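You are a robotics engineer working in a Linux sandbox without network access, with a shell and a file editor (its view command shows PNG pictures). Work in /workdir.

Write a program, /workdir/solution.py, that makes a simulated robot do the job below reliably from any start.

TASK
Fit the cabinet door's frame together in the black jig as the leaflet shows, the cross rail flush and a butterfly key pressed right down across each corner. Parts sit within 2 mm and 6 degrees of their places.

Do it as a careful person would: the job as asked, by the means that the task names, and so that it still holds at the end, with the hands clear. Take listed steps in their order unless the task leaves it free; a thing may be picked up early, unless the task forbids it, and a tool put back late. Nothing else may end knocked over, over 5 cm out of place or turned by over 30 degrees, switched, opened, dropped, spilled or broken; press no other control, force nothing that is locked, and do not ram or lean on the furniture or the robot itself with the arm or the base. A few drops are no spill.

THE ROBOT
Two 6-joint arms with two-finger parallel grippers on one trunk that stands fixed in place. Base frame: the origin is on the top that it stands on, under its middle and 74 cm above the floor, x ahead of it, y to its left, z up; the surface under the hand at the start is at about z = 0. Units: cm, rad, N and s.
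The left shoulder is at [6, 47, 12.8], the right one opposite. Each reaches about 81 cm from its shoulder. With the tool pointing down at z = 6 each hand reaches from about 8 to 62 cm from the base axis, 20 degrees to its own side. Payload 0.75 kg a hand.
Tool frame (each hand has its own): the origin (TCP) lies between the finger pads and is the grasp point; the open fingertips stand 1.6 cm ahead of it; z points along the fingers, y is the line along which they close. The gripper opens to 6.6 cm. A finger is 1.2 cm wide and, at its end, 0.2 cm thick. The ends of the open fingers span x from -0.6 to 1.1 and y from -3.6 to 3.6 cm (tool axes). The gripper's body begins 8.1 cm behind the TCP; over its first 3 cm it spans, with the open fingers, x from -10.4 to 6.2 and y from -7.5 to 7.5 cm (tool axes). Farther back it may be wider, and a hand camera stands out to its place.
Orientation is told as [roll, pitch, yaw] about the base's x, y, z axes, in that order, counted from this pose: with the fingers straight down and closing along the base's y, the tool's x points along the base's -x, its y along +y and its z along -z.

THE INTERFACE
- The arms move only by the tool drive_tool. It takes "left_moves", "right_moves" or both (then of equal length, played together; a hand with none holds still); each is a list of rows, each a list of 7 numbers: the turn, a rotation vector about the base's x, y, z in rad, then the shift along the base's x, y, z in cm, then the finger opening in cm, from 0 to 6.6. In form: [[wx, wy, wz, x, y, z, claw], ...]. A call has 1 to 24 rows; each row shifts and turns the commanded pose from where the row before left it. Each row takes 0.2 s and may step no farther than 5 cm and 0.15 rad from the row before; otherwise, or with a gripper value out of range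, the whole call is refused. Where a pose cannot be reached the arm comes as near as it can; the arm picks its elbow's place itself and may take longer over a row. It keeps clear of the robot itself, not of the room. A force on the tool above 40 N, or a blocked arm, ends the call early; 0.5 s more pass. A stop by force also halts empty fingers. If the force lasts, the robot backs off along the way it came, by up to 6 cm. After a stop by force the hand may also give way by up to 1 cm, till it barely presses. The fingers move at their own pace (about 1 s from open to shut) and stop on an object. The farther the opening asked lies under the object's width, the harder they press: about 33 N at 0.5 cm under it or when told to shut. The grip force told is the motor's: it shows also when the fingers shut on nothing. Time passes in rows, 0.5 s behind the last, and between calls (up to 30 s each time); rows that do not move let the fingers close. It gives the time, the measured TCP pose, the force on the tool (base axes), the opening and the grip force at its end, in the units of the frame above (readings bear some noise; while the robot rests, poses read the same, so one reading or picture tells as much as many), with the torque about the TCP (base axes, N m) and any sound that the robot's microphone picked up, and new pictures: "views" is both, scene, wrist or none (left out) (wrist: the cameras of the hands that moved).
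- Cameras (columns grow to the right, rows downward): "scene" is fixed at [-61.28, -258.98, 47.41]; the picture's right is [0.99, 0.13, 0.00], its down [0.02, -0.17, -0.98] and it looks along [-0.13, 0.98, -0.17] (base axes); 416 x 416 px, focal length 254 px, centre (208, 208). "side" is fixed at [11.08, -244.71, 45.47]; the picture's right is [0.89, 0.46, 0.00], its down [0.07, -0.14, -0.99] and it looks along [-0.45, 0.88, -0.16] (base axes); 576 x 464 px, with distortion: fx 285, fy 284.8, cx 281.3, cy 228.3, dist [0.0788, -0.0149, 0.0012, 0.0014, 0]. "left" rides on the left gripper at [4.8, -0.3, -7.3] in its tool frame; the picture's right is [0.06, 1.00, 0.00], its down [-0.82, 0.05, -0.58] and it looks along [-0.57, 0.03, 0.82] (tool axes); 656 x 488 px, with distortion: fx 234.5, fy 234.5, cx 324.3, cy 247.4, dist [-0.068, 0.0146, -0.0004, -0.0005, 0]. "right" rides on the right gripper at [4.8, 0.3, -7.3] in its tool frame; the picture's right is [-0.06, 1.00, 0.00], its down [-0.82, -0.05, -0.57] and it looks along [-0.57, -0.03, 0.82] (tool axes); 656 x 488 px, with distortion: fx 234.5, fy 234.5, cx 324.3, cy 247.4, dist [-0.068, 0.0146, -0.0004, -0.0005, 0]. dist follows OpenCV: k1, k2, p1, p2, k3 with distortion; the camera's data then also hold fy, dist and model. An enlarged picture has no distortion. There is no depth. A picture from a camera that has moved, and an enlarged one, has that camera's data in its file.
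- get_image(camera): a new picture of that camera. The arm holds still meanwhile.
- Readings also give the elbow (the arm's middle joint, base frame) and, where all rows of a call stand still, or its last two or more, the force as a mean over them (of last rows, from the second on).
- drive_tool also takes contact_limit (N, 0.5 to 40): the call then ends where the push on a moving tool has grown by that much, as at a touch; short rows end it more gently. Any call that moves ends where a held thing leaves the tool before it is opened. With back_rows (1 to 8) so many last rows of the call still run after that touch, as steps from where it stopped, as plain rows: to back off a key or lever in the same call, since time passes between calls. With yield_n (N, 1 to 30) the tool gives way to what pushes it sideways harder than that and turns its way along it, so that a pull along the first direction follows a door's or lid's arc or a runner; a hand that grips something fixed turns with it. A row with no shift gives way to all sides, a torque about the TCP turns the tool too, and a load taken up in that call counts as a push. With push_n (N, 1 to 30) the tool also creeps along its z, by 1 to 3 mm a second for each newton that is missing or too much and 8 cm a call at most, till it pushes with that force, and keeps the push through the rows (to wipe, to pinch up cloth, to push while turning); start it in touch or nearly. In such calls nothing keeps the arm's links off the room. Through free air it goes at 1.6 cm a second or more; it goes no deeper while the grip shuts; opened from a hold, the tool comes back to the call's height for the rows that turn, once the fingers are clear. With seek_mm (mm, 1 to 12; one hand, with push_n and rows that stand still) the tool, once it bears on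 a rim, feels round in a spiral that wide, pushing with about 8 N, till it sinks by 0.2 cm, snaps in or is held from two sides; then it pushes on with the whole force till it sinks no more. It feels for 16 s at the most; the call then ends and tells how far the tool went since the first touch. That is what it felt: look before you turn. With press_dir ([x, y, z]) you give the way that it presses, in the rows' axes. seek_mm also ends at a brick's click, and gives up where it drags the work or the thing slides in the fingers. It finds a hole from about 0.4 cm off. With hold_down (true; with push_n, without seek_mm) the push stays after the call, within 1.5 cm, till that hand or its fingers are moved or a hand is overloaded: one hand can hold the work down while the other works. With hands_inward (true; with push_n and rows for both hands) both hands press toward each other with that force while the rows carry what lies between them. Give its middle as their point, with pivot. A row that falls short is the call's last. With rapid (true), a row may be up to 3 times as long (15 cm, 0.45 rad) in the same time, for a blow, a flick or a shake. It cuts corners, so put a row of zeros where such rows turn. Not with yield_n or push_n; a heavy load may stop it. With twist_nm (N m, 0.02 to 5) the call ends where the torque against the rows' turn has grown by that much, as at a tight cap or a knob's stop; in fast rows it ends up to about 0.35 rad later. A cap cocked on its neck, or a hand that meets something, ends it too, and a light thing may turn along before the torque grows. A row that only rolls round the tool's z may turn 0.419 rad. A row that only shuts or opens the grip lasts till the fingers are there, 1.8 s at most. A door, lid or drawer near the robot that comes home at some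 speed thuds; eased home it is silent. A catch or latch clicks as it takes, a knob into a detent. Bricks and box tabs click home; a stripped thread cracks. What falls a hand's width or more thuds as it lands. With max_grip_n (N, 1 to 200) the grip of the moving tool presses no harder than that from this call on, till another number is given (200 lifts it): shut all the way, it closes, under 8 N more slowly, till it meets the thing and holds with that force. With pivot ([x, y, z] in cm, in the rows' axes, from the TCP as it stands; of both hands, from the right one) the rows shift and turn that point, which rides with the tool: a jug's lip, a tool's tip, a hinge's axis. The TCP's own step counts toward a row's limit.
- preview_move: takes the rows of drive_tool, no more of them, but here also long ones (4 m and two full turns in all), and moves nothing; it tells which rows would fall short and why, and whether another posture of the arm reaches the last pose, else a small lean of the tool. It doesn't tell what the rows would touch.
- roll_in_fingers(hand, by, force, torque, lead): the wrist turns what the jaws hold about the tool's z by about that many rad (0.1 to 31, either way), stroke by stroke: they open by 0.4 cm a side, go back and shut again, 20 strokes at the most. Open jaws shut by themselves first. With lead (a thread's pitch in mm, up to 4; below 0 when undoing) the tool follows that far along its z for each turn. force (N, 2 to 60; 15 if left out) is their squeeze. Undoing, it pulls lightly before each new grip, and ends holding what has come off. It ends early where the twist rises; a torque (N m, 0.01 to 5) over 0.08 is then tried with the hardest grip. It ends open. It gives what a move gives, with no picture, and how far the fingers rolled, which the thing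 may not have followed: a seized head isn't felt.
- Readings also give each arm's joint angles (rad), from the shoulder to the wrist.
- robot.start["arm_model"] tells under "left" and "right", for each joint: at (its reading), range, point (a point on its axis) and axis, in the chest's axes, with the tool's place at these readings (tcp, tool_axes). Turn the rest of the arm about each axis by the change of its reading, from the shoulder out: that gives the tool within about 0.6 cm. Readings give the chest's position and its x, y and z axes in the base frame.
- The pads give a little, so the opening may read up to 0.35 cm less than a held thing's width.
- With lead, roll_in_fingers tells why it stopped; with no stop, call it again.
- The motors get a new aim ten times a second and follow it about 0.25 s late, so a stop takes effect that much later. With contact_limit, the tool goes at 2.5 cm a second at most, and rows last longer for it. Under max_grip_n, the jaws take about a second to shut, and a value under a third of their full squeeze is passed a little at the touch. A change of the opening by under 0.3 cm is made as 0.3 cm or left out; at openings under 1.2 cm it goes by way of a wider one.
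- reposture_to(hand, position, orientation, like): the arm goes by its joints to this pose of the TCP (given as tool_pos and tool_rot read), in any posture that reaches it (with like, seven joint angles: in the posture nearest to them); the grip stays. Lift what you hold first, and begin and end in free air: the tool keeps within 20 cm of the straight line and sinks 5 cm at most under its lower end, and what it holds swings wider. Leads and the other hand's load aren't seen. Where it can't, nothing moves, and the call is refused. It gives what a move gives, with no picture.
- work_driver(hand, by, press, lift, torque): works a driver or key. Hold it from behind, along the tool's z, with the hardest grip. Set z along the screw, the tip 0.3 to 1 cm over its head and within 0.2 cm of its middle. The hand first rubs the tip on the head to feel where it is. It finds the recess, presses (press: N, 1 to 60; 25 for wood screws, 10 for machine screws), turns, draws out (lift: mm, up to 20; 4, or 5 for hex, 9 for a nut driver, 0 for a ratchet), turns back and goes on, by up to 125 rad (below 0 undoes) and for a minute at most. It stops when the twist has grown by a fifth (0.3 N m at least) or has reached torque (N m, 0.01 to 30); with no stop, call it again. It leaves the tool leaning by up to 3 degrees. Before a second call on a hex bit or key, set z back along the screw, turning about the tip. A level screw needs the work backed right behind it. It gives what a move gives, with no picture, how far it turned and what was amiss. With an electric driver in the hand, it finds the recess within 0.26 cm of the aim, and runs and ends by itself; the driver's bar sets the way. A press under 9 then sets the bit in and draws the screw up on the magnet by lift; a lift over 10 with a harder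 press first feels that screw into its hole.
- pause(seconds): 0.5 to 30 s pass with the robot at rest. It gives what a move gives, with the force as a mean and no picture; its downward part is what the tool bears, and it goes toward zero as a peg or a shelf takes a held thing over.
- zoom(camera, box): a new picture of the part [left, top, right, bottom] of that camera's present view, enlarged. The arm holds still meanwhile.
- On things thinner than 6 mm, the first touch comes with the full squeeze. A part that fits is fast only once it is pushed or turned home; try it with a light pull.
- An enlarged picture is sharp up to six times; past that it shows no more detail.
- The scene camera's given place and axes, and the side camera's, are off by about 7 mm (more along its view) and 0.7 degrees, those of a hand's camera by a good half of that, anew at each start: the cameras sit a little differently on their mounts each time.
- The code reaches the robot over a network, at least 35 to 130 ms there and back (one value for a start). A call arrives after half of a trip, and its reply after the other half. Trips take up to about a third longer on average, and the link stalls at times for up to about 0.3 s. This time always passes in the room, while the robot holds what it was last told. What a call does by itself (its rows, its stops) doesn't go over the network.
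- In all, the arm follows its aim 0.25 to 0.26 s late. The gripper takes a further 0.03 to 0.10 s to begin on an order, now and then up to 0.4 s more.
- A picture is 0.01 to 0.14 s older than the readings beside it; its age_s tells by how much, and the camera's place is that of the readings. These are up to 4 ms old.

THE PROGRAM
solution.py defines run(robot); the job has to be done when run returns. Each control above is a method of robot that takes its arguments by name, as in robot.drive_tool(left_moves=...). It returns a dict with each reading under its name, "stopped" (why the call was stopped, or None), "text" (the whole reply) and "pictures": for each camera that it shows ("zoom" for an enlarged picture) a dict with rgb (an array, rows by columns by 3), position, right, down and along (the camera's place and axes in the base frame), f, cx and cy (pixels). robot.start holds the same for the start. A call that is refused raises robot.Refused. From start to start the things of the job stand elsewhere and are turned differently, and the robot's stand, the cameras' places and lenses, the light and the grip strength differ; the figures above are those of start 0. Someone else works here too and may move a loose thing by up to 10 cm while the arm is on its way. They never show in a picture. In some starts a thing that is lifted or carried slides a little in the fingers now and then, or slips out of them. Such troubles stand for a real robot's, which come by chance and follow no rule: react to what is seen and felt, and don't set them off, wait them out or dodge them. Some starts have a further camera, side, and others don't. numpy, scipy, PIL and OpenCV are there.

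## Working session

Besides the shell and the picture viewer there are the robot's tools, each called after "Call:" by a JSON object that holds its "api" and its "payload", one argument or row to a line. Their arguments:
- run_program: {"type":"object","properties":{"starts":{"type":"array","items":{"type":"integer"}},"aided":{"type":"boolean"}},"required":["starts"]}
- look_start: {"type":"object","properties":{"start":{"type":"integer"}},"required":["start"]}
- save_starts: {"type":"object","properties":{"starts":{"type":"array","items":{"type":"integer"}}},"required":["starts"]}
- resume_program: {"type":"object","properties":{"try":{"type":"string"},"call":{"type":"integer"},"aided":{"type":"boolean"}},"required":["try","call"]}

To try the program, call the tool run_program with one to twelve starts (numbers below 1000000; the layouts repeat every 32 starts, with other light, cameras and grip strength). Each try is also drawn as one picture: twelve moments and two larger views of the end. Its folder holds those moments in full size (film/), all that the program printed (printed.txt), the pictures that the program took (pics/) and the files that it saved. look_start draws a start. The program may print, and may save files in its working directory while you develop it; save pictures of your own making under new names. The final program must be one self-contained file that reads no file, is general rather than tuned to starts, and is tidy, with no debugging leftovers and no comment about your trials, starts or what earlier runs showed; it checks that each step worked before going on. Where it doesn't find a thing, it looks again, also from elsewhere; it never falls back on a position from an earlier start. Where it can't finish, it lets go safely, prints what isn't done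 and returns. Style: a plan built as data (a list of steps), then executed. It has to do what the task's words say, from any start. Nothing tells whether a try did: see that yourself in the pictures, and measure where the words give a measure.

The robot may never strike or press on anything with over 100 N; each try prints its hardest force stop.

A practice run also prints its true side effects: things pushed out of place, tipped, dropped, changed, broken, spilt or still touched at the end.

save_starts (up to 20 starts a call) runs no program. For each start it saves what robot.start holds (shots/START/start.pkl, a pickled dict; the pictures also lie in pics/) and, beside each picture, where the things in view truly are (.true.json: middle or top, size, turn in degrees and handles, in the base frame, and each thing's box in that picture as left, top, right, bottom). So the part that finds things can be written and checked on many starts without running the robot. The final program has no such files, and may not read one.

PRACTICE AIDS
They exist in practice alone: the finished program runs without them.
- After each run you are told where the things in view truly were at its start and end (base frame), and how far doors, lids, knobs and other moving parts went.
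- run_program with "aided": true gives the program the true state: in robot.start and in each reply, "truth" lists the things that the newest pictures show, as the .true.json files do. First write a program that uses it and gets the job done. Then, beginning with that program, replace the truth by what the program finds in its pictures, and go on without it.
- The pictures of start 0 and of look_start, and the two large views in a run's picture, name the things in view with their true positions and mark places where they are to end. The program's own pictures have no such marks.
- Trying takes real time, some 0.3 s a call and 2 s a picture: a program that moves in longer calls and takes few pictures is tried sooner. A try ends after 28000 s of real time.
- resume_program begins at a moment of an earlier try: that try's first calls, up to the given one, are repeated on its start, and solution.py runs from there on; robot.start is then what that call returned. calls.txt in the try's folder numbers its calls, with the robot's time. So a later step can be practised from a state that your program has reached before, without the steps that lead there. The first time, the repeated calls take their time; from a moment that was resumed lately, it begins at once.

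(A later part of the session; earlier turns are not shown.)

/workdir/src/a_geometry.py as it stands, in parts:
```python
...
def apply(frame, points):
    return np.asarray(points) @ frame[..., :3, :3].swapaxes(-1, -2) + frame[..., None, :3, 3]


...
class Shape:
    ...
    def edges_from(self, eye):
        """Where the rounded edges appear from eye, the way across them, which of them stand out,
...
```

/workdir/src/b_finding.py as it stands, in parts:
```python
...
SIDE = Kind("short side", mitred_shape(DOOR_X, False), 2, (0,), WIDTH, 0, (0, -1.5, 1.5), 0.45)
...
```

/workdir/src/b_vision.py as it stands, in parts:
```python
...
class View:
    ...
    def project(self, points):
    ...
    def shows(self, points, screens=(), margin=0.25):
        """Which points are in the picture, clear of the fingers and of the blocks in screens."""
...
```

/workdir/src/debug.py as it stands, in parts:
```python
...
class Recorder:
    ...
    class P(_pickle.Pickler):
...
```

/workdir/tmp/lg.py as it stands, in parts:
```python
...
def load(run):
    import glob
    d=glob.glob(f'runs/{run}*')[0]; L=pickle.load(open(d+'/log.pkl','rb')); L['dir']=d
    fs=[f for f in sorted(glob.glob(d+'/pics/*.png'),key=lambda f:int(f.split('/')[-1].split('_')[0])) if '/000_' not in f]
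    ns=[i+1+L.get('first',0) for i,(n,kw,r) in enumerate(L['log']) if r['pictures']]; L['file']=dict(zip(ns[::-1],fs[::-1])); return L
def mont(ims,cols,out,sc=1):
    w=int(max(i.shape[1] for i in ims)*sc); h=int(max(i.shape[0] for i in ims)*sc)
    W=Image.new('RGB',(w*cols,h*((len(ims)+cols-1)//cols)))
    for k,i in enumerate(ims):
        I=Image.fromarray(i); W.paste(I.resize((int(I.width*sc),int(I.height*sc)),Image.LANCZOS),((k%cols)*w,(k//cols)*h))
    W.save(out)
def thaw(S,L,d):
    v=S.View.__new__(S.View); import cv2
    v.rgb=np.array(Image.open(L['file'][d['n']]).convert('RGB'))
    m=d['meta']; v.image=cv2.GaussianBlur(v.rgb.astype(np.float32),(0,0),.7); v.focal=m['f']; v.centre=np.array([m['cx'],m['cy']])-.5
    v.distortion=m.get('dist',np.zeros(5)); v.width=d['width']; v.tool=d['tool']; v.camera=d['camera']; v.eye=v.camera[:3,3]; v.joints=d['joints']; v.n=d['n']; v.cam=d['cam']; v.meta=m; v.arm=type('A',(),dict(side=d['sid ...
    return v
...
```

```bash
cd /workdir && cat src/c_arm.py src/d_job.py
```

```text
# ------------------------------------------------------------------------------------------ arm

OPEN = 6.6
SAG = np.array([0, -0.017, -0.010, 0, 0, 0])  # a joint's lag under the arm's weight
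SAG_GAIN = np.array([0.6, 0.9, 0.4, 0.4, 0.3, 0.4])
FRICTION = np.array([0.004, 0.011, 0.009, 0.002, 0.002, 0.002])  # a joint's lag behind its aim
# Spread of the calibration: base shift and turn, joint offsets, camera shift and turn.
CALIBRATION_SPREAD = np.array([5, 5, 2, 0.003, 0.003, 0.3, 0.001, 0.02, 0.02, 0.07, 0.07, 0.07,
                               0.4, 0.4, 0.6, 0.01, 0.01, 0.01])
AMPLE_PLAY, LEAST_PLAY = 0.08, 0.02  # to a joint's limit: where the arm works, and on its way


def wrist_of(tool):
    return tool[..., :3, 3] - 20 * tool[..., :3, 2]


class Arm:
    """One arm: its kinematics, its calibration against the jig, and its moves."""

    def __init__(self, robot, side):
        self.robot, self.side = robot, side
        start, used = robot.start, [0, 1, 3, 4, 5, 6]
        model, chest = start["arm_model"][side], np.array(start["chest position"])
        self.zero, self.limits = np.array(model["at"])[used], np.array(model["range"])[used]
        self.axes = unit(np.array(model["axis"])[used])
        self.sense = np.sign(self.axes[0, 2])
        self.pivots = np.array(model["point"])[used] + chest
        self.tool_at_zero = pose(model["tcp"] + chest, rotvec(np.transpose(model["tool_axes"])))
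        self.joints, self.opening = self.zero, OPEN
        self.read(start)
        self.aim, self.sag, self.friction = self.joints, SAG, FRICTION
        self.mount = inv(self.chain(self.joints)[0]) @ camera_pose(start["pictures"][side])
        self.base, self.calibration, self.sightings = np.eye(4), np.zeros(18), []

    # Kinematics

    def chain(self, joints):
        """The tool's pose in the base frame as the robot reads it, and its Jacobian."""
        turns = pose(turn=self.axes * (joints - self.zero)[..., None])
        turns[..., :3, 3] = self.pivots - dot(turns[..., :3, :3], self.pivots[:, None])
        links = np.stack(list(itertools.accumulate(np.moveaxis(turns, -3, 0), np.matmul)), -3)
        axes = dot(links[..., :3, :3], self.axes[:, None])
        pivots = dot(links[..., :3, :3], self.pivots[:, None]) + links[..., :3, 3]
        tool = links[..., -1, :, :] @ self.tool_at_zero
        jacobian = np.concatenate([np.cross(axes, tool[..., None, :3, 3] - pivots), axes], -1)
        return tool, jacobian.swapaxes(-1, -2)

    def joints_for(self, target, joints):
        """Invert the chain, starting from the joints given."""
        for _ in range(25):
            tool, jacobian = self.chain(joints)
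            flipped = jacobian.swapaxes(-1, -2)
            change = np.linalg.solve(flipped @ jacobian + 1e-6 * np.eye(6),
                                     flipped @ step_between(tool, target)[..., None])[..., 0]
            joints = joints + change / np.maximum(1, abs(change).max(-1, keepdims=True) / 0.3)
            if abs(change).max() < 1e-6:
                break
        return joints

    def tool(self, joints=None, calibration=None):
        """The tool's true pose in the world."""
        joints = self.joints if joints is None else joints
        calibration = self.calibration if calibration is None else calibration
        return self.base @ twist(calibration[:6]) @ self.chain(joints + calibration[6:12])[0]

    def camera(self, joints, calibration=None):
        calibration = self.calibration if calibration is None else calibration
        return self.tool(joints, calibration) @ self.mount @ twist(calibration[12:])

    @property
    def origin(self):
        """The base frame in the world."""
        return self.base @ twist(self.calibration[:6])

    @property
    def shoulder(self):
        return apply(self.origin, self.pivots[1])[0]

    def solve(self, goals):
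        """Joints for true poses of the tool, and the play that they leave to their limits."""
        targets = inv(self.origin) @ goals
        wrist = wrist_of(targets) - self.pivots[1]
        bearing = np.arctan2(wrist[..., 1], wrist[..., 0])
        seed = np.zeros(bearing.shape + (6,)) + (0, 0.3, 1.5, 0, 1.3, 0)
        seed[..., 0], seed[..., 5] = self.sense * bearing, self.sense * wrap(bearing - yaw_of(targets))
        joints = self.joints_for(targets, seed)
        reached = norm(step_between(self.chain(joints)[0], targets), axis=-1) < 0.01
        joints = joints - self.calibration[6:12]
        play = np.minimum(joints - self.limits[:, 0], self.limits[:, 1] - joints).min(-1)
        play = np.min([play, (joints[..., 2] - 0.3) / 3, (joints[..., 4] - 0.1) / 2], axis=0)
        return joints, np.where(reached, play, -1)

    def learn(self, view, seen):
        """Recalibrate, given where the jig appears in a view. Like postures count the most."""
        covariance = inv(seen.information + np.diag([0.1] * 3 + [30] * 3))
        self.sightings.append((view.joints, inv(seen.frame) @ view.camera, covariance))
        joints, cameras, covariances = map(np.array, zip(*self.sightings))
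        doubt = 0.01 + 0.05 * np.minimum(norm(joints - view.joints, axis=1), 1)
        floor = np.diag([1, 1, 1] + [0.003] * 3) * doubt[:, None, None] ** 2
        weights = inv(np.linalg.cholesky(covariances + floor))

        def misfit(calibration):
            errors = untwist(self.camera(joints, calibration) @ inv(cameras))
            return np.r_[dot(weights, errors[:, None]).ravel(), calibration / CALIBRATION_SPREAD]

        self.calibration = least_squares(misfit, self.calibration, x_scale=CALIBRATION_SPREAD,
                                         loss="soft_l1", f_scale=3).x
        view.refresh()

    # Readings and pictures

    def read(self, reply):
        turn = Rotation.from_euler("xyz", reply[self.side + "_tool_rot"]).as_rotvec()
        self.joints = self.joints_for(pose(reply[self.side + "_tool_pos"], turn) @ DOWN,
                                      np.array(reply[self.side + "_joint angles"])[[0, 1, 3, 4, 5, 6]])
        self.width = reply[self.side + "_grip_width"]

    def look(self):
        view = View(self, self.robot.get_image(camera=self.side)["pictures"][self.side])
        self.joints = view.joints
        return view

    def zoom(self, view, points):
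        """An enlarged picture of the part of a view that holds the points."""
        size = np.array(view.image.shape[1::-1])
        pixels = np.clip(view.project(points), 0, size)
        half = np.maximum(np.ptp(pixels, axis=0) / 2 + 10, size / 10)
        middle = np.clip((pixels.min(0) + pixels.max(0)) / 2, half, size - half)
        corners = np.clip([middle - half, middle + half], 0, size).astype(int)
        reply = self.robot.zoom(camera=self.side, box=corners.ravel().tolist())
        return View(self, reply["pictures"]["zoom"])

    # Moves

    def drive(self, aims, **options):
        """Lead the joints' aims through a list. Tells whether that ran to its end."""
        tools = self.chain(np.vstack([self.aim, aims]))[0]
        rows = []
        for step in step_between(tools[:-1], tools[1:]):
            count = int(max(norm(step[:3]) / 4.5, norm(step[3:]) / 0.14)) + 1
            rows += [[*map(float, np.roll(step, 3) / count), float(self.opening)]] * count
        for first in range(0, len(rows), 24):
            moves = {self.side + "_moves": rows[first:first + 24]}
            reply = self.robot.drive_tool(**moves, **options)
            self.read(reply)
            if reply["stopped"] or "out of reach" in reply["text"]:
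                self.aim = self.joints
                return False
        self.aim = aims[-1]
        return True

    def take_command(self):
        """Give the arm a pose outright, so that the aim which rows count from is known."""
        goal = raised(self.chain(self.joints)[0], 1)
        angles = Rotation.from_matrix((goal @ DOWN)[:3, :3]).as_euler("xyz")
        self.read(self.robot.reposture_to(hand=self.side, position=goal[:3, 3].tolist(),
                                          orientation=angles.tolist(),
                                          like=np.insert(self.joints, 2, 0).tolist()))
        self.aim = self.joints_for(goal, self.joints)

    def follow(self, path, free=True):
        """Go along a list of joint values, leading each joint by its sag and its friction. In
        free air, where the joints end up tells more about both."""
        trail = np.vstack([self.joints, path])
        lead = np.tanh(np.diff(trail, axis=0) / 0.002)
        aims = path + self.sag + self.friction * lead
        if not self.drive(np.vstack([aims, aims[-1]])):
            raise Trouble(f"the {self.side} arm was stopped")
        if free:
            way = np.round(lead[-1]) * ((self.joints - trail[-2]) * lead[-1] > 0.001)
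            lag = self.aim - self.sag - self.joints
            surprise = lag - np.where(way, way * self.friction,
                                      np.clip(lag, -self.friction, self.friction))
            self.sag = self.sag + SAG_GAIN * surprise
            if len(path) == 1:
                self.friction = np.clip(self.friction + 0.1 * way * surprise,
                                        FRICTION / 2, FRICTION * 1.6)

    def creep(self, shift, sink, turn=0.0):
        """A small step of the aim: down, and sideways by the wrist alone, which hardly sticks."""
        jacobian = self.chain(self.joints + self.calibration[6:12])[1]
        step = np.linalg.solve(jacobian, (0, 0, -sink, 0, 0, 0))
        step[3:] += np.linalg.solve(jacobian[[0, 1, 5], 3:], (*shift @ self.origin[:2, :2], turn))
        if not self.drive([self.aim + step] * 2):
            raise Trouble(f"the {self.side} arm was stopped")

    def miss(self, goal, lever=3.0):
        """How far the tool is beside a goal, a point lever away from it included, and how far above."""
        error = step_between(goal, self.tool())
        return np.hypot(norm(error[:2]), lever * error[5]), error[2]

    def close_in(self, goal):
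        """Come down most of the way to a goal below, which sets the sticky joints going."""
        for share in (0.65, 0.5):
            self.follow(self.solve(raised(goal, share * self.miss(goal)[1]))[0][None])

    def lower(self, goal, sideways, lever=3.0, tries=14):
        """Creep down to a goal, and on until it is met sideways."""
        for _ in range(tries):
            beside, above = self.miss(goal, lever)
            if beside < sideways and above < 0.1:
                return True
            error = 0.6 * step_between(self.tool(), goal)
            self.creep(error[:2], np.clip(0.7 * above, 0, 0.5), error[5])
        return False

    def line(self, start, goal, pull=0.0):
        """Poses from start to goal that swing the wrist about the shoulder, drawn in by pull."""
        turned = np.diff(self.solve(np.array([start, goal]))[0], axis=0)[0] * self.sense
        wrists = wrist_of(np.array([start, goal])) - self.shoulder
        radii, bearings = np.hypot(*wrists.T[:2]), np.arctan2(wrists[:, 1], wrists[:, 0])
        swing, spin = turned[0], turned[0] - turned[5]
        swing += wrap(bearings[1] - bearings[0] - swing)
        spin += wrap(yaw_of(goal) - yaw_of(start) - spin)
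        lean = rotvec(level(0, 0, 0, -spin) @ goal @ inv(start))
        length = norm([swing * radii.mean(), np.ptp(radii) + 2 * abs(pull), np.ptp(wrists[:, 2])])
        count = int(max(length / 2.5, (abs(spin) + norm(lean)) / 0.1)) + 2
        share = np.arange(1, count + 1) / count
        share -= np.sin(2 * np.pi * share) / (4 * np.pi)
        radius = np.interp(share, (0, 1), radii) - pull * np.sin(np.pi * share)
        bearing = bearings[0] + swing * share
        frames = pose(turn=np.outer(share * spin, UP)) @ pose(turn=np.outer(share, lean)) @ start
        wrists = self.shoulder + radius[:, None] * np.c_[np.cos(bearing), np.sin(bearing), 0 * share]
        frames[:, :3, 3] += wrists - wrist_of(frames)
        frames[:, 2, 3] = np.interp(share, (0, 1), (start[2, 3], goal[2, 3]))
        return frames

    def route(self, start, goal, points, obstacles, lowest):
        """Joints along a way that keeps points of the tool's frame off the obstacles, and between
        its ends above the height lowest, or None."""
        ends = np.array([start, goal])
        margin = min(0.8, gap_to(obstacles, apply(ends, points)).min() - 0.1)
        bottoms = apply(ends, points)[..., 2].min(1)
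        for height, pull in itertools.product((lowest, 4, 10, 20), (0, 6, -6, 12, -12, 20)):
            stations = [start, *raised(ends, np.maximum(height - bottoms, 0)), goal]
            legs = [self.line(a, b, p) for a, b, p in zip(stations, stations[1:], (0, pull, 0))
                    if p or not np.allclose(a, b)]
            frames = np.vstack([*legs, [goal]])
            if gap_to(obstacles, apply(frames, points)).min() > margin:
                path, play = self.solve(frames)
                if play[len(play) // 4:].min() > 0 and play.min() > -0.5 and play[-1] > LEAST_PLAY:
                    return path
        return None

    def lift(self, height):
        """Go straight up, or down."""
        steps = int(abs(height) / 1.2) + 1
        goals = raised(self.tool(), np.linspace(0, height, steps + 1)[1:])
        self.follow(self.solve(goals)[0])

    def grip(self, opening):
        self.opening = opening
        self.drive([self.aim] * 2)

    def viewpoint(self, target, distance, turn):
        """A pose, turned from straight down, that shows target. It leans outwards no more than
        the arm's reach demands."""
        axis = np.cross(unit((target - self.shoulder) * (1, 1, 0)), UP)
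        leans = pose(target, np.outer(np.arange(0, 1.1, 0.1), axis))
        goals = leans @ pose(turn=turn) @ DOWN @ pose((-2, 0, -distance))
        reached = self.solve(goals)[1] > AMPLE_PLAY
        if not reached.any():
            raise Trouble(f"the {self.side} arm finds no place to look from")
        return goals[reached.argmax()]




# ------------------------------------------------------------------------------------- the bench

TABLE = block(box((-200, 200), (-200, 200), (-20, TABLE_Z)))
ROBOT_BLOCKS = [block(box((-11, 1.5), (-5.5, 5.5), (0, 100)))] + [
    upright(octagon(radius) + (6, y), 0, height)
    for y in (47, -47) for radius, height in ((11, 2), (8, 22))]
LEANS = (0, 0.15, -0.15, 0.3, -0.3, 0.45, -0.45)
HOVER = 4.2  # of the lowest point of hand or load, while the camera measures


@dataclass(eq=False)
class Slot:
    name: str
    kind: Kind
    frame: np.ndarray
    sits_in: tuple = ()  # the slots whose parts hold it, if the jig doesn't


def grasps_of(kind):
    """Poses of the tool in a part's frame, and what speaks against each."""
    spot, flip, lean = np.array(box(kind.grip_spots, (0, np.pi), LEANS)).T
    tips = pose(np.c_[spot, 0 * spot, kind.grip_height + 0.55 * abs(np.sin(lean))],
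                np.outer(kind.grip_yaw + flip, UP))
    grasps = tips @ pose(turn=np.outer(lean, (0, 1, 0))) @ DOWN @ pose(-TIP)
    return grasps, 0.2 * abs(spot) + 8 * lean ** 2


class Bench:
    """The arms, and what is known of the things on the table."""

    def __init__(self, robot):
        self.arms = [Arm(robot, side) for side in ("left", "right")]
        self.working = list(self.arms)
        self.fixed, self.loose, self.fitted = [], [], {}

    def obstacles(self, arm, but=None):
        parts = [part for part in (*self.loose, *self.fitted.values()) if part is not but]
        return [*placed_blocks(ROBOT_BLOCKS, arm.origin), *self.fixed,
                *(planes for part in parts for planes in part.blocks)]

    # Getting about

    def travel(self, arm, goal, load=None):
        """Take a hand to a pose, with the other arm out of the way. load is in the tool's frame."""
        for other in [other for other in self.working if other is not arm]:
            self.park(other)
        self.working = [arm]
        self.go(arm, goal, load)

    def go(self, arm, goal, load=None):
        points = np.vstack([hand_points(arm.opening), *([load.points[::6]] if load else [])])
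        path = arm.route(arm.tool(), goal, points, self.obstacles(arm), 4 if load else 9)
        if path is None:
            raise Trouble(f"the {arm.side} arm finds no way")
        arm.follow(path)

    def park(self, arm):
        outwards = level(0, 0, 0, 0.8 * np.sign(arm.pivots[1, 1]))
        self.go(arm, arm.origin @ pose(arm.pivots[1]) @ outwards @ pose((27, 0, 19)) @ DOWN)
        self.working = [other for other in self.working if other is not arm]

    def look_at(self, arm, target, distance, turn=(0, 0, 0)):
        self.travel(arm, arm.viewpoint(np.array(target, float), distance, turn))
        return arm.look()

    # Getting to know the table

    def find_jig(self):
        for arm in self.arms:
            arm.take_command()
        arm = self.arms[0]
        for y in (0, -22, 22):
            target = np.array([32, y, 2.3])
            for _ in range(3):
                score, jig = spot_jig(self.look_at(arm, target, 30), target)
                print('spot', round(score, 2), untwist(jig))
                if score < 0.42:
                    break
                if norm(jig[:2, 3] - target[:2]) < 10:
                    for each in self.arms:
                        each.base = inv(jig)
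                    self.fixed = [TABLE, *JIG.blocks]
                    return
                target[:2] = jig[:2, 3]
        raise Trouble("the jig is not to be seen")

    def calibrate(self, arm):
        for distance, turn in ((29, (0, 0, 0)), (22, (-0.25, 0, 0.7)), (24, (0, 0, 1.5)),
                               (16, (0, 0, 0)), (22, (0.25, 0, -0.7)), (24, (0, 0, -1.5))):
            view = self.look_at(arm, (-1, 0, 1), distance, turn)
            guess = np.eye(4) if arm.sightings else spot_jig(view, JIG.height * UP)[1]
            seen = fit(JIG, guess, [view], (3, 3, 3, 0.1, 0.1, 0.1),
                       (2.5, 1.8, 1.2, 0.8, 0.5, 0.3, 0.2, 0.1))
            if seen.score > 0.5:
                arm.learn(view, seen)
            else: print('calibration view rejected', arm.side, round(seen.score, 2))
        if len(arm.sightings) < 4:
            raise Trouble(f"the {arm.side} hand's camera does not make out the jig")

    def survey(self):
        views = []
        for arm in self.arms:
            if len(arm.sightings) < 4:
                self.calibrate(arm)
            for x, y in ((49, 8), (29, 8), (10, 12), (10, 28), (29, 33), (49, 33), (49, 60), (29, 60),
                         (10, 66)):
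                target = apply(arm.origin, (x, y * np.sign(arm.pivots[1, 1]), 0))[0]
                views.append(self.look_at(arm, target, 31, (0, 0.3 * (x < 15), 0)))
        corners = apply(self.arms[0].origin, box((-4, 70), (-78, 60), [0]))
        top = TopView(views, corners.min(0), corners.max(0), TABLE_Z + THICKNESS)
        self.fixed = [TABLE, *JIG.blocks, *top.tall_things()]
        found = top.parts(self.fixed + [upright(rectangle((-11, 11), (-14.5, 14.5)), -2, 5)])
        self.loose = [part for kind in KINDS
                      for part in [part for part in found if part.kind is kind][:kind.count]]
        print('found', len(found), 'tall', len(self.fixed) - 14)

    # Choosing

    def grasp_costs(self, arm, kind, frame, opening, but=None):
        """What speaks against each grasp of a part that lies at frame; infinite if it can't be."""
        grasps, costs = grasps_of(kind)
        tools = raised(frame @ grasps, np.array([[0], [HOVER - frame[2, 3]]]))
        play = arm.solve(tools)[1].min(0)
        # Heights are kept more surely than places, so room above a thing counts fivefold.
        obstacles = [planes * np.where(planes[:, 2:3] > 0.9, 5, 1) for planes in self.obstacles(arm, but)]
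        gap = gap_to(obstacles, apply(tools, hand_points(opening))).min((0, 2))
        costs = costs / 2 + 6 * np.maximum(0.25 - play, 0) + 3 * np.maximum(0.7 - gap, 0)
        return np.where((play > LEAST_PLAY + 0.02) & (gap > 0.2), costs, np.inf)

    def best_move(self, part, goals, arms):
        """The cheapest way for one hand to take a part to one of the poses: cost, arm, grasp, pose."""
        kind, options = part.kind, []
        for arm in arms:
            taking = self.grasp_costs(arm, kind, part.frame, kind.span + 1.4, part)
            if np.isfinite(taking).any():
                for goal in goals:
                    costs = taking + self.grasp_costs(arm, kind, goal, kind.span + 0.6, part)
                    options += [(cost, arm, grasp, goal) for cost, grasp in zip(costs, grasps_of(kind)[0])
                                if np.isfinite(cost)]
        for cost, arm, grasp, goal in sorted(options, key=lambda option: option[0])[:8]:
            points = np.vstack([hand_points(kind.span), apply(inv(grasp), kind.shape.points[::6])])
            ends = [raised(frame, HOVER - frame[2, 3]) @ grasp for frame in (part.frame, goal)]
            if arm.route(*ends, points, self.obstacles(arm, part), 4) is not None:
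                return Move(cost, part, arm, grasp, goal)
        return Move(np.inf, part, None, None, None)

    def choose(self, slot):
        """The next move towards filling a slot: into it, or else to a spot within better reach."""
        goals = [slot.frame @ level(0, 0, 0, turn) for turn in slot.kind.turns]
        parts = [part for part in self.loose if part.kind is slot.kind]
        moves = [self.best_move(part, goals, self.arms) for part in parts]
        best = min(moves, key=lambda move: move.cost)
        if best.cost < 4:
            return best
        return self.relay(best.part, goals, best)

    def relay(self, part, goals, best):
        arm = self.arms[0]
        obstacles = [planes for planes in self.obstacles(arm, part) if planes is not TABLE]
        spots = apply(arm.origin, box(np.arange(10, 46, 5), np.arange(-40, 41, 5), [0]))
        spots = sorted(spots, key=lambda spot: max(norm(spot - each.shoulder) for each in self.arms))
        frames = (level(*spot[:2], TABLE_Z, yaw) for spot in spots for yaw in np.arange(8) * np.pi / 4)
        frames = (frame for frame in frames if gap_to(obstacles, Part(part.kind, frame).points).min() > 2.5)
        for frame in itertools.islice(frames, 120):
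            first = self.best_move(part, [frame], self.arms)
            if first.cost + 1 < best.cost:
                there, part.frame = part.frame, frame
                first.cost += 1 + self.best_move(part, goals, self.arms).cost
                part.frame = there
                best = min(best, first, key=lambda move: move.cost)
            if best.cost < 3:
                break
        return best


@dataclass
class Move:
    cost: float
    part: Part
    arm: Arm
    grasp: np.ndarray
    goal: np.ndarray


FAR_RAIL = Slot("far rail", RAIL, level(7.5, 0, 0, np.pi / 2))
NEAR_RAIL = Slot("near rail", RAIL, level(-7.5, 0, 0, -np.pi / 2))
LEFT_SIDE = Slot("left side", SIDE, level(0, 11, 0, np.pi))
RIGHT_SIDE = Slot("right side", SIDE, level(0, -11, 0, 0))
SLOTS = [
    FAR_RAIL, NEAR_RAIL, LEFT_SIDE, RIGHT_SIDE,
    Slot("cross rail", CROSS, level(0, 0, 0, 0), (FAR_RAIL, NEAR_RAIL)),
    Slot("far left key", KEY, level(7.5, 11, POCKET_DEPTH, -np.pi / 4), (FAR_RAIL, LEFT_SIDE)),
    Slot("near left key", KEY, level(-7.5, 11, POCKET_DEPTH, np.pi / 4), (NEAR_RAIL, LEFT_SIDE)),
    Slot("far right key", KEY, level(7.5, -11, POCKET_DEPTH, np.pi / 4), (FAR_RAIL, RIGHT_SIDE)),
    Slot("near right key", KEY, level(-7.5, -11, POCKET_DEPTH, -np.pi / 4), (NEAR_RAIL, RIGHT_SIDE)),
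]
```

```bash
cd /workdir && cat tmp/main0.py src/debug.py tmp/ov.py tmp/lg.py; cat tmp/main.py | tail -30; ls runs; ls runs/025_start0 | head -50
```

```text
VERBOSE = False
def take(b, move):
    arm, part, kind = move.arm, move.part, move.part.kind
    arm.opening = kind.span + 1.4
    b.travel(arm, raised(part.frame, HOVER - part.frame[2, 3] - kind.grip_height) @ move.grasp)
    view = arm.look()
    seen = fit(kind.shape, part.frame, [view], (1, 1, .3, .02, .02, .1), (1.2, .8, .5, .3, .2, .1))
    print('pre', kind.name, round(seen.score, 2), seen.count, step_between(part.frame, seen.frame))
    if seen.score < .7: raise Trouble('not there')
    part.frame = seen.frame
    goal = part.frame @ move.grasp
    over = raised(goal, kind.shape.height + .4 - kind.grip_height)
    arm.close_in(over); arm.lower(over, .2); arm.lower(goal, .2)
    e = step_between(arm.tool(), goal)
    held = inv(arm.tool()) @ part.frame
    arm.grip(0)
    b.loose.remove(part)
    arm.lift(HOVER - part.frame[2, 3])
    print('  at grasp', e[:3], 'width', arm.width)
    return Part(kind, held)

def gauge(b, arm, load, slot):
    view = arm.look(); shape = load.kind.shape
    seen = fit(shape, view.tool @ load.frame, [view], (.5, .5, .4, .08, .08, .08), (.8, .5, .3, .2, .1))
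    views = [view]
    if load.kind is KEY:
        views.append(arm.zoom(view, np.vstack([apply(seen.frame, shape.points), apply(slot.frame, box((-2.5, 2.5), (-2.5, 2.5), [.9]))])))
        seen = fit(shape, seen.frame, views[1:], (.5, .5, .4, .08, .08, .08), (.2, .1, .05))
    new = inv(view.tool) @ seen.frame
    print('  held', round(seen.score, 2), seen.count, untwist(inv(load.frame) @ new))
    load.frame = new
    own = Part(load.kind, seen.frame).blocks
    jig = fit(JIG, np.eye(4), [view], (.3, .3, .3, .01, .01, .01), (.8, .5, .3, .2, .1), own + [p for q in b.fitted.values() for p in q.blocks])
    print('  jig', round(jig.score, 2), jig.count, untwist(jig.frame))
    if not slot.sits_in: return jig.frame
    shifts = []
    for s in slot.sits_in:
        screens = own + [p for t, q in b.fitted.items() if t is not s for p in q.blocks] + JIG.blocks
        f = fit(s.kind.shape, jig.frame @ s.frame, views, (.2, .2, .1, .005, .005, .01), (.4, .25, .15, .08), screens)
        t = untwist(inv(slot.frame) @ f.frame @ inv(s.frame) @ slot.frame); shifts.append(t)
        print('  ', s.name, round(f.score, 2), f.count, t)
    return slot.frame @ twist(np.mean(shifts, axis=0)) @ inv(slot.frame)

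def seat(arm, load, target, rim, off=(0, 0), steps=50):
    def where(): return untwist(inv(target) @ arm.tool() @ load.frame)
    over = target @ pose((*off, rim + .3)) @ inv(load.frame)
    arm.close_in(over); arm.lower(over, .07)
    tight = np.array([1., 0]) if load.kind in (KEY, CROSS) else np.array([0, -1.]); other = tight[::-1]
    spots = itertools.cycle([off + .15 * (a * tight + c * other) for a, c in ((1, 0), (-1, 0), (0, 1), (0, -1), (1, .6), (-1, .6), (1, -.6), (-1, -.6))])
    pushed, lead, want, trace = 0, np.zeros(2), None, []
    for step in range(steps):
        at = where(); trace.append('%.1f,%.1f,%.1f%s' % (*at[:3] * 10, '' if want is None else '*'))
        if at[2] < .3 and pushed > .4: break
        if pushed < .4 and want is None or at[2] < .3:
            shift = .5 * (off - at[:2]) * (norm(lead) < .3) - (at[2] < .3) * lead
        else:
            shift = 0
            if want is None or norm(lead) > .9 or dot(want - at[:2], way) < .03:
                want = next(spots); way = unit(want - at[:2]); shift = -lead
            shift = shift + .2 * unit(want - at[:2])
        sink = np.clip(.55 - pushed, -.2, .25)
        arm.creep(target[:2, :2] @ shift, sink)
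        moved = where() - at; free = where()[2] > rim + .25
        pushed = 0 if free else max(0, pushed + sink + moved[2])
        lead = 0 * lead if free else lead + shift - moved[:2]
    print('  seat', len(trace), ' '.join(trace[-16:]), (at[3:] * 1000).round())
    return where()[2] < .3

def install(b, slot):
    while True:
        move = b.choose(slot); arm = move.arm
        print(slot.name, arm.side, round(move.cost, 1), 'lean %.2f' % tilt_of(move.grasp @ DOWN))
        load = take(b, move)
        final = move.goal[2, 3] > -.5
        b.travel(arm, raised(move.goal, HOVER - move.goal[2, 3]) @ inv(load.frame), load)
        if final: break
        seat(arm, load, move.goal, 0)
        b.loose.append(Part(load.kind, arm.tool() @ load.frame))
        arm.grip(load.kind.span + 1); arm.lift(5)
    world = gauge(b, arm, load, slot)
    checkpoint(slot.name, (b, arm, load, move, world))
    finish(b, arm, load, move, world, slot)

def finish(b, arm, load, move, world, slot):
    rim = {RAIL: 1.0, SIDE: 1.8, CROSS: 1.8, KEY: .9}[load.kind]
    ok = seat(arm, load, world @ move.goal, rim)
    if not ok: raise Trouble('not seated')
    arm.grip(load.kind.span + .6)
    arm.lift(5)
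    b.fitted[slot] = Part(load.kind, move.goal)


# ======================================================================== development only
import pickle as _pickle, time as _time, traceback as _tb
np.set_printoptions(precision=3, suppress=True, linewidth=200)
class Recorder:
    def __init__(s, robot):
        s.r = robot; s.start = robot.start; s.Refused = robot.Refused; s.log = []; s.n = 0; s.truth = {}
    def __getattr__(s, name):
        def call(**kw):
            r = getattr(s.r, name)(**kw); s.n += 1
            q = {k: v for k, v in r.items() if k != 'pictures'}
            q['pictures'] = {c: {k: v for k, v in p.items() if k != 'rgb'} for c, p in (r.get('pictures') or {}).items()}
            s.log.append((name, kw, q))
            if r.get('stopped'): print('  [%d] STOPPED' % s.n, r['stopped'])
            elif 'out of reach' in r.get('text', '') or 'short' in r.get('text', ''): print('  [%d] TEXT' % s.n, [l for l in r['text'].split('\n') if 'reach' in l or 'short' in l])
            return r
        return call
NOTES = []
_view_init = View.__init__
def _vi(self, arm, picture):
    _view_init(self, arm, picture); self.n = getattr(arm.robot, 'n', 0); self.cam = 'zoom' if 'dist' not in picture else arm.side
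    self.meta = {k: v for k, v in picture.items() if k != 'rgb'}
View.__init__ = _vi
def _freeze(v): return dict(n=v.n, cam=v.cam, side=v.arm.side, joints=v.joints, width=v.width, tool=v.tool, camera=v.camera, meta=v.meta)
_fit = fit
def fit(shape, start, views, spread, radii, screens=()):
    f = _fit(shape, start, views, spread, radii, screens)
    NOTES.append(('fit', shape_name(shape), start, [_freeze(v) for v in views], spread, radii, list(screens), f.frame, f.score, f.count))
    return f
def shape_name(s):
    for k, v in globals().items():
        if v is s and k.isupper(): return k
        if hasattr(v, 'shape') and getattr(v, 'shape') is s and k.isupper(): return k
_run = run
def run(robot):
    rec = Recorder(robot); t = _time.time(); REC[:] = [rec]
    try: _run(rec)
    except Exception: _tb.print_exc(file=__import__('sys').stdout)
    finally:
        print('calls', rec.n, 'real %.0f s, cpu %.0f s' % (_time.time() - t, _time.process_time()))
        _pickle.dump(dict(start={k: v for k, v in rec.start.items() if k != 'pictures'}, log=rec.log, notes=NOTES, first=rec.n - len(rec.log)), open('log.pkl', 'wb'))
def checkpoint(label, state):
    import io
    class P(_pickle.Pickler):
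        def persistent_id(s, o):
            if type(o) is Recorder: return 'robot'
            if isinstance(o, type) and globals().get(o.__name__) is o and o.__module__ == __name__: return ('class', o.__name__)
            for i, k in enumerate(KINDS):
                if o is k: return ('kind', i)
            for i, k in enumerate(SLOTS):
                if o is k: return ('slot', i)
    f = io.BytesIO(); P(f, 1).dump(state); n = REC[0].n
    open('state_%d.pkl' % n, 'wb').write(f.getvalue()); print('== checkpoint', label, 'call', n)
def restore(robot, run, n):
    import glob
    class U(_pickle.Unpickler):
        def persistent_load(s, p): return robot if p == 'robot' else globals()[p[1]] if p[0] == 'class' else (KINDS if p[0] == 'kind' else SLOTS)[p[1]]
    robot.n = n
    return U(open(glob.glob('/workdir/runs/%s*/state_%d.pkl' % (run, n))[0], 'rb')).load()
REC = []
def true_parts(robot, arm):
    """Truth of the last pictures, in the base frame."""
    for _, _, r in robot.log[::-1]:
        t = r.get('truth')
        if t: return t['things'] if isinstance(t, dict) else t
"""ov.py RUN first_call last_call [scale] [cols]: pictures with fits drawn"""
import sys; sys.path[:0]=['tmp']
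from lg import *; import solution as S, cv2
L=load(sys.argv[1]); a,b=int(sys.argv[2]),int(sys.argv[3]); sc=float(sys.argv[4]) if len(sys.argv)>4 else 1; cols=int(sys.argv[5]) if len(sys.argv)>5 else 3
F={}
for n in L['notes']:
    if n[0]=='fit':
        for d in n[3]:
            if a<=d['n']<=b: F.setdefault(d['n'],[d,{}])[1][n[1],tuple((n[7][:2,3]/4).round())]=n
ims=[]
for k in sorted(L['file']):
    if not a<=k<=b: continue
    if k not in F: im=np.array(Image.open(L['file'][k]).convert('RGB')); txt=''
    else:
        d,fs=F[k]; v=thaw(S,L,d); im=v.rgb.copy(); txt=''
        for (name,_),n in fs.items():
            sh=getattr(S,name); sh=getattr(sh,'shape',sh)
            im=draw(S,v,sh,n[7],n[6],im,(0,255,0) if n[8]>.65 else (255,0,0)); txt+=' %s%.2f'%(name[0],n[8])
        for sd in (1,-1):
            for u in v.project(S.apply(v.tool,S.finger_corners(v.width,sd)[:4])): cv2.circle(im,tuple(u.round().astype(int)),1,(255,0,255),-1)
    im=cv2.resize(im,None,fx=656/max(im.shape[1],im.shape[0]*656/488),fy=656/max(im.shape[1],im.shape[0]*656/488),interpolation=cv2.INTER_AREA)
    cv2.putText(im,str(k)+txt,(5,22),0,.7,(255,255,0),2); ims.append(im)
mont(ims,min(cols,len(ims)),'tmp/a.png',sc)
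import pickle,sys,numpy as np
sys.path.insert(0,'.')
from PIL import Image
np.set_printoptions(precision=3,suppress=True,linewidth=200)
def load(run):
    import glob
    d=glob.glob(f'runs/{run}*')[0]; L=pickle.load(open(d+'/log.pkl','rb')); L['dir']=d
    fs=[f for f in sorted(glob.glob(d+'/pics/*.png'),key=lambda f:int(f.split('/')[-1].split('_')[0])) if '/000_' not in f]
    ns=[i+1+L.get('first',0) for i,(n,kw,r) in enumerate(L['log']) if r['pictures']]; L['file']=dict(zip(ns[::-1],fs[::-1])); return L
def mont(ims,cols,out,sc=1):
    w=int(max(i.shape[1] for i in ims)*sc); h=int(max(i.shape[0] for i in ims)*sc)
    W=Image.new('RGB',(w*cols,h*((len(ims)+cols-1)//cols)))
    for k,i in enumerate(ims):
        I=Image.fromarray(i); W.paste(I.resize((int(I.width*sc),int(I.height*sc)),Image.LANCZOS),((k%cols)*w,(k//cols)*h))
    W.save(out)
def thaw(S,L,d):
    v=S.View.__new__(S.View); import cv2
    v.rgb=np.array(Image.open(L['file'][d['n']]).convert('RGB'))
    m=d['meta']; v.image=cv2.GaussianBlur(v.rgb.astype(np.float32),(0,0),.7); v.focal=m['f']; v.centre=np.array([m['cx'],m['cy']])-.5
    v.distortion=m.get('dist',np.zeros(5)); v.width=d['width']; v.tool=d['tool']; v.camera=d['camera']; v.eye=v.camera[:3,3]; v.joints=d['joints']; v.n=d['n']; v.cam=d['cam']; v.meta=m; v.arm=type('A',(),dict(side=d['side']))
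    return v
def truths(L):
    th={}
    for r in [L['start']]+[r for _,_,r in L['log']]:
        t=r.get('truth')
        if not t: continue
        for x in (t['things'] if isinstance(t,dict) and 'things' in t else t): th[(x['name'],tuple(x['centre']))]=x
    return list(th.values())
def draw(S,v,shape,frame,screens=(),im=None,col=(0,255,0)):
    import cv2
    im=v.rgb.copy() if im is None else im
    p,a,f,_=shape.edges_from(S.apply(S.inv(frame),v.eye)[0]); P=S.apply(frame,p[f]); P=P[v.shows(P,screens)]
    for u in v.project(P): cv2.circle(im,tuple(np.round(u*16).astype(int)),12,col,-1,cv2.LINE_AA,4)
    return im
    print('  seat', len(trace), ' '.join(trace[-16:]), (at[3:] * 1000).round())
    return where()[2] < .3

def install(b, slot):
    while True:
        move = b.choose(slot); arm = move.arm
        print(slot.name, arm.side, round(move.cost, 1), 'lean %.2f' % tilt_of(move.grasp @ DOWN))
        load = take(b, move)
        final = move.goal[2, 3] > -.5
        b.travel(arm, raised(move.goal, HOVER - move.goal[2, 3]) @ inv(load.frame), load)
        if final: break
        seat(arm, load, move.goal, 0)
        b.loose.append(Part(load.kind, arm.tool() @ load.frame))
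        arm.grip(load.kind.span + 1); arm.lift(5)
    world = gauge(b, arm, load, slot)
    checkpoint(slot.name, (b, arm, load, move, world))
    finish(b, arm, load, move, world, slot)

def finish(b, arm, load, move, world, slot):
    rim = {RAIL: 1.0, SIDE: 1.8, CROSS: 1.8, KEY: .9}[load.kind]
    ok = seat(arm, load, world @ move.goal, rim)
    if not ok: raise Trouble('not seated')
    arm.grip(load.kind.span + .6)
    arm.lift(5)
    b.fitted[slot] = Part(load.kind, move.goal)
def run(robot):
    b, arm, load, move, world = restore(robot, '024', 86)
    finish(b, arm, load, move, world, SLOTS[0])
    for slot in SLOTS[1:]: install(b, slot)
    b.look_at(b.arms[1], (0, 0, 0), 22)
003_start0
004_start0
005_start0
006_start0
007_start0
008_start0
009_start0
009_start2
010_start0
011_start0
012_start0
012_start2
013_start3
014_start16
015_start12
015_start14
015_start19
015_start20
015_start22
015_start27
015_start28
015_start29
015_start7
015_start9
016_start0
017_start0
018_start0
019_start0
020_start0
021_start0
022_start0
023_start0
024_start0
025_start0
calls.txt
film
film.png
log.pkl
pics
printed.txt
solution.py
state_123.pkl
state_156.pkl
state_213.pkl
```

```bash
cd /workdir && cat runs/025_start0/printed.txt | cut -c1-260; python tmp/ov.py 025 100 260 1 3
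```

```text
  seat 11 0.8,-0.3,8.4 0.4,-0.3,8.3 -0.9,-0.0,8.3 -1.2,0.0,7.3* -1.8,0.0,6.5* -1.9,-0.0,5.3* -2.0,-0.0,5.3* -1.9,-0.1,4.9* -2.1,0.9,3.6* -0.2,0.8,0.4* -0.6,0.3,0.7* [  0. -10.  -0.]
near rail left 0.6 lean 0.15
pre long rail 0.95 258 [-0.06   0.08  -0.077 -0.001 -0.001 -0.001]
  at grasp [ 0.026  0.022 -0.068] width 0.0
  held 0.58 45 [-0.004 -0.096  0.176  0.003  0.105 -0.041]
  jig 1.0 40 [-0.007 -0.109 -0.006 -0.    -0.001  0.001]
== checkpoint near rail call 123
  seat 8 0.4,0.0,13.7 0.3,-0.0,11.0 -0.2,-0.3,7.8 0.2,0.4,5.1 -0.9,0.7,2.6 -0.8,1.1,0.8 -0.9,1.0,0.1 -0.9,1.0,0.2 [8. 3. 0.]
left side right 1.9 lean 0.30
pre short side 0.89 228 [ 0.054  0.017  0.067 -0.002  0.001  0.001]
  at grasp [ 0.04  -0.004 -0.048] width 3.89
  held 0.82 168 [ 0.167  0.057 -0.056  0.004 -0.004  0.003]
  jig 0.98 95 [ 0.032 -0.027  0.014 -0.001 -0.002  0.001]
== checkpoint left side call 156
  seat 38 0.5,-1.5,16.0* 1.7,2.1,13.7* 1.4,1.0,13.8* 0.1,-1.1,14.0* -0.1,-2.8,10.9* -0.5,-2.2,9.5* 0.5,0.7,9.1* 0.6,1.6,6.0* 0.6,1.5,6.4* 0.1,0.5,6.4* 0.1,0.3,5.1* 0.0,0.1,4.5* -0.1,-0.1,4.5* -0.1,-0.1,4.3* 1.0,0.8,0.2* 1.5,0.8,0.3* [-7.  6. -1.]
right side right 0.0 lean 0.00
pre short side 0.88 211 [ 0.001  0.041 -0.009 -0.001  0.003 -0.002]
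  at grasp [-0.064 -0.026 -0.005] width 3.89
  held 0.66 163 [ 0.045  0.08  -0.526  0.01  -0.013  0.003]
  jig 0.92 77 [-0.068 -0.051  0.109 -0.003  0.004  0.   ]
== checkpoint right side call 213
  seat 50 -1.4,0.5,13.9* -2.0,-0.4,14.0* -1.2,0.2,14.0* 1.6,-0.8,13.8* 0.0,-0.5,14.0* -1.7,-2.2,13.9* -2.8,-0.7,14.0* 0.2,2.2,14.0* -0.3,1.2,14.1* 0.9,-0.5,13.8* 0.6,-1.4,14.2* -0.3,0.3,14.0* 1.3,2.2,14.1* 1.2,1.6,13.6* -0.4,-0.9,13.7* 1.3,-1.3,13.9* [  3. -17
Traceback (most recent call last):
  File "solution.py", line 1123, in run
    try: _run(rec)
         ~~~~^^^^^
  File "solution.py", line 1084, in run
    for slot in SLOTS[1:]: install(b, slot)
                           ~~~~~~~^^^^^^^^^
  File "solution.py", line 1072, in install
    finish(b, arm, load, move, world, slot)
    ~~~~~~^^^^^^^^^^^^^^^^^^^^^^^^^^^^^^^^^
  File "solution.py", line 1077, in finish
    if not ok: raise Trouble('not seated')
               ^^^^^^^^^^^^^^^^^^^^^^^^^^^
<run_path>.Trouble: not seated
calls 268 real 113 s, cpu 3 s
```

View /workdir/tmp/a.png

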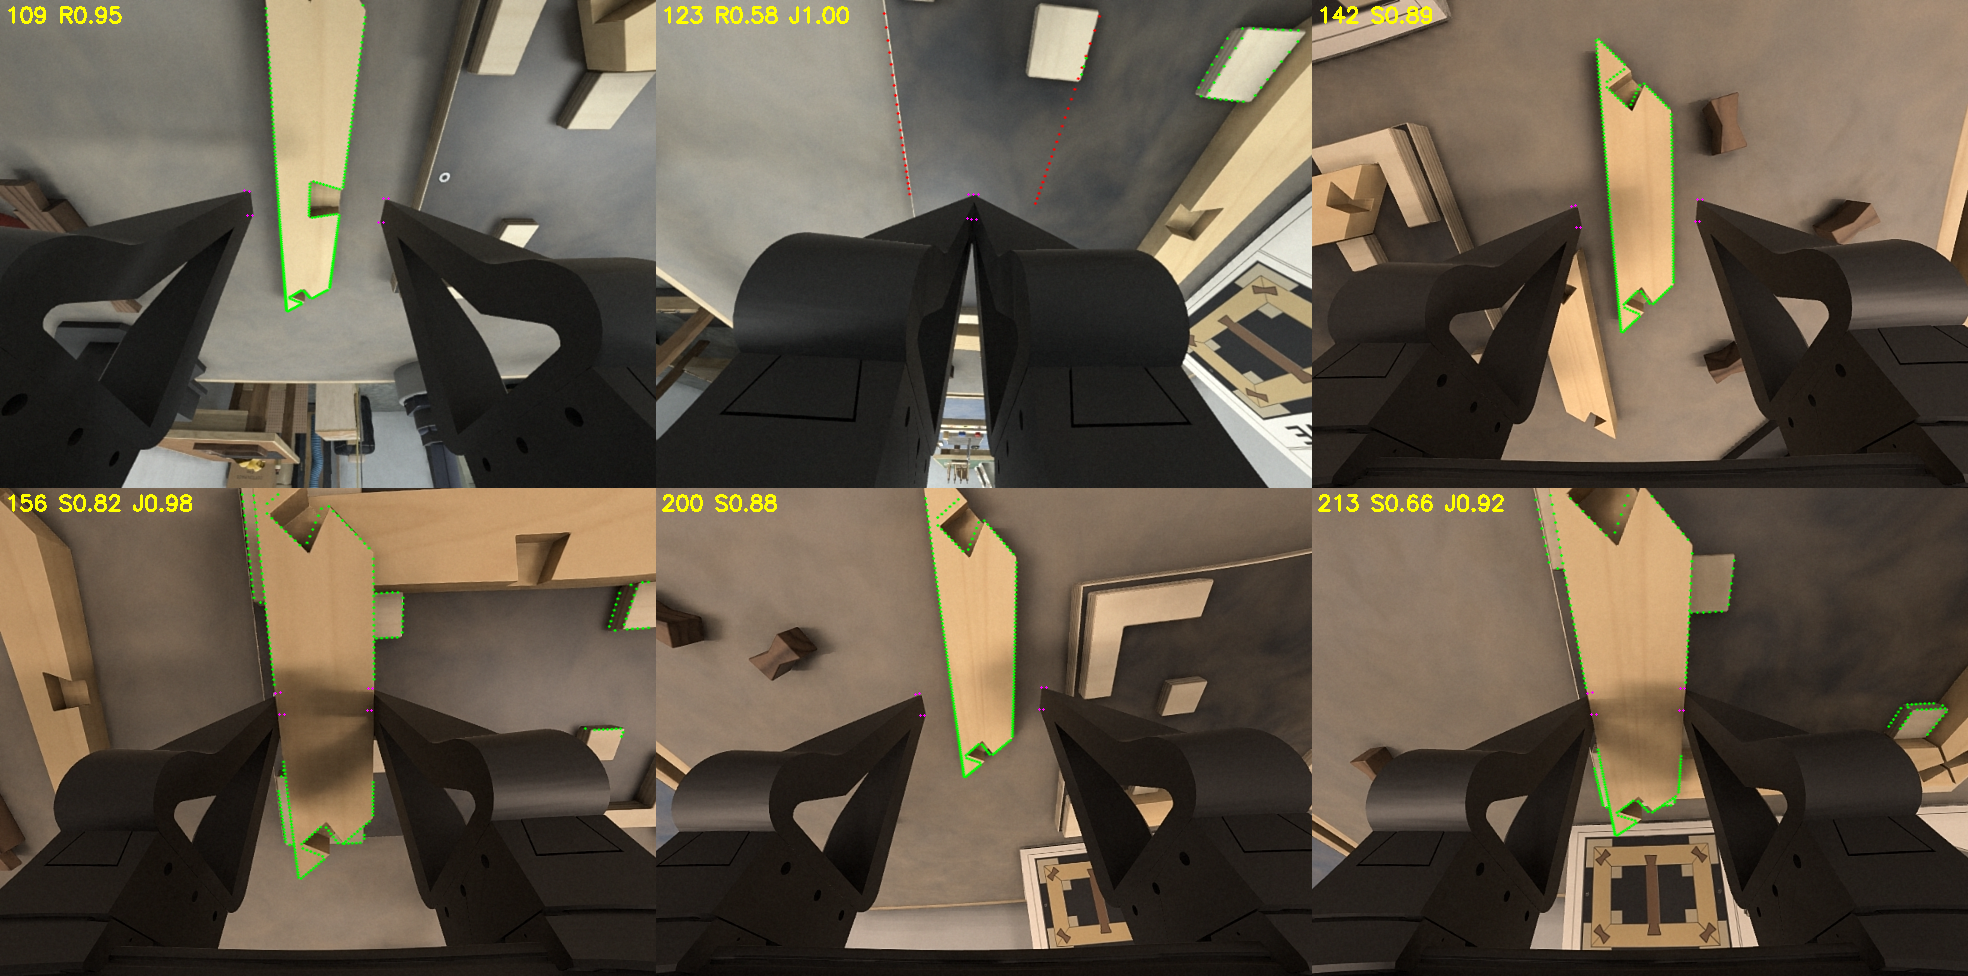

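```bash
cd /workdir && cat > tmp/z1.py <<'E'
import sys; sys.path[:0]=['tmp']
from lg import *; import solution as S, cv2
L=load('025')
ims=[]
for n in L['notes']:
    if n[0]=='fit' and n[1]=='SIDE':
        d=n[3][0]; v=thaw(S,L,d)
        im=cv2.resize(v.rgb,None,fx=3,fy=3,interpolation=cv2.INTER_CUBIC)
        for fr,col in ((n[2],(0,128,255)),(n[7],(0,255,0))):
            p,a,f,_=S.SIDE.shape.edges_from(S.apply(S.inv(fr),v.eye)[0]); P=S.apply(fr,p[f]); P=P[v.shows(P)]
            for u in v.project(P): cv2.circle(im,tuple(np.round((u*3+1)*16).astype(int)),24,col,-1,cv2.LINE_AA,4)
        ims.append(im[:1250,690:1230])
mont(ims,4,'tmp/a.png',.9)
E
python tmp/z1.py
```

```text
(no output)
```

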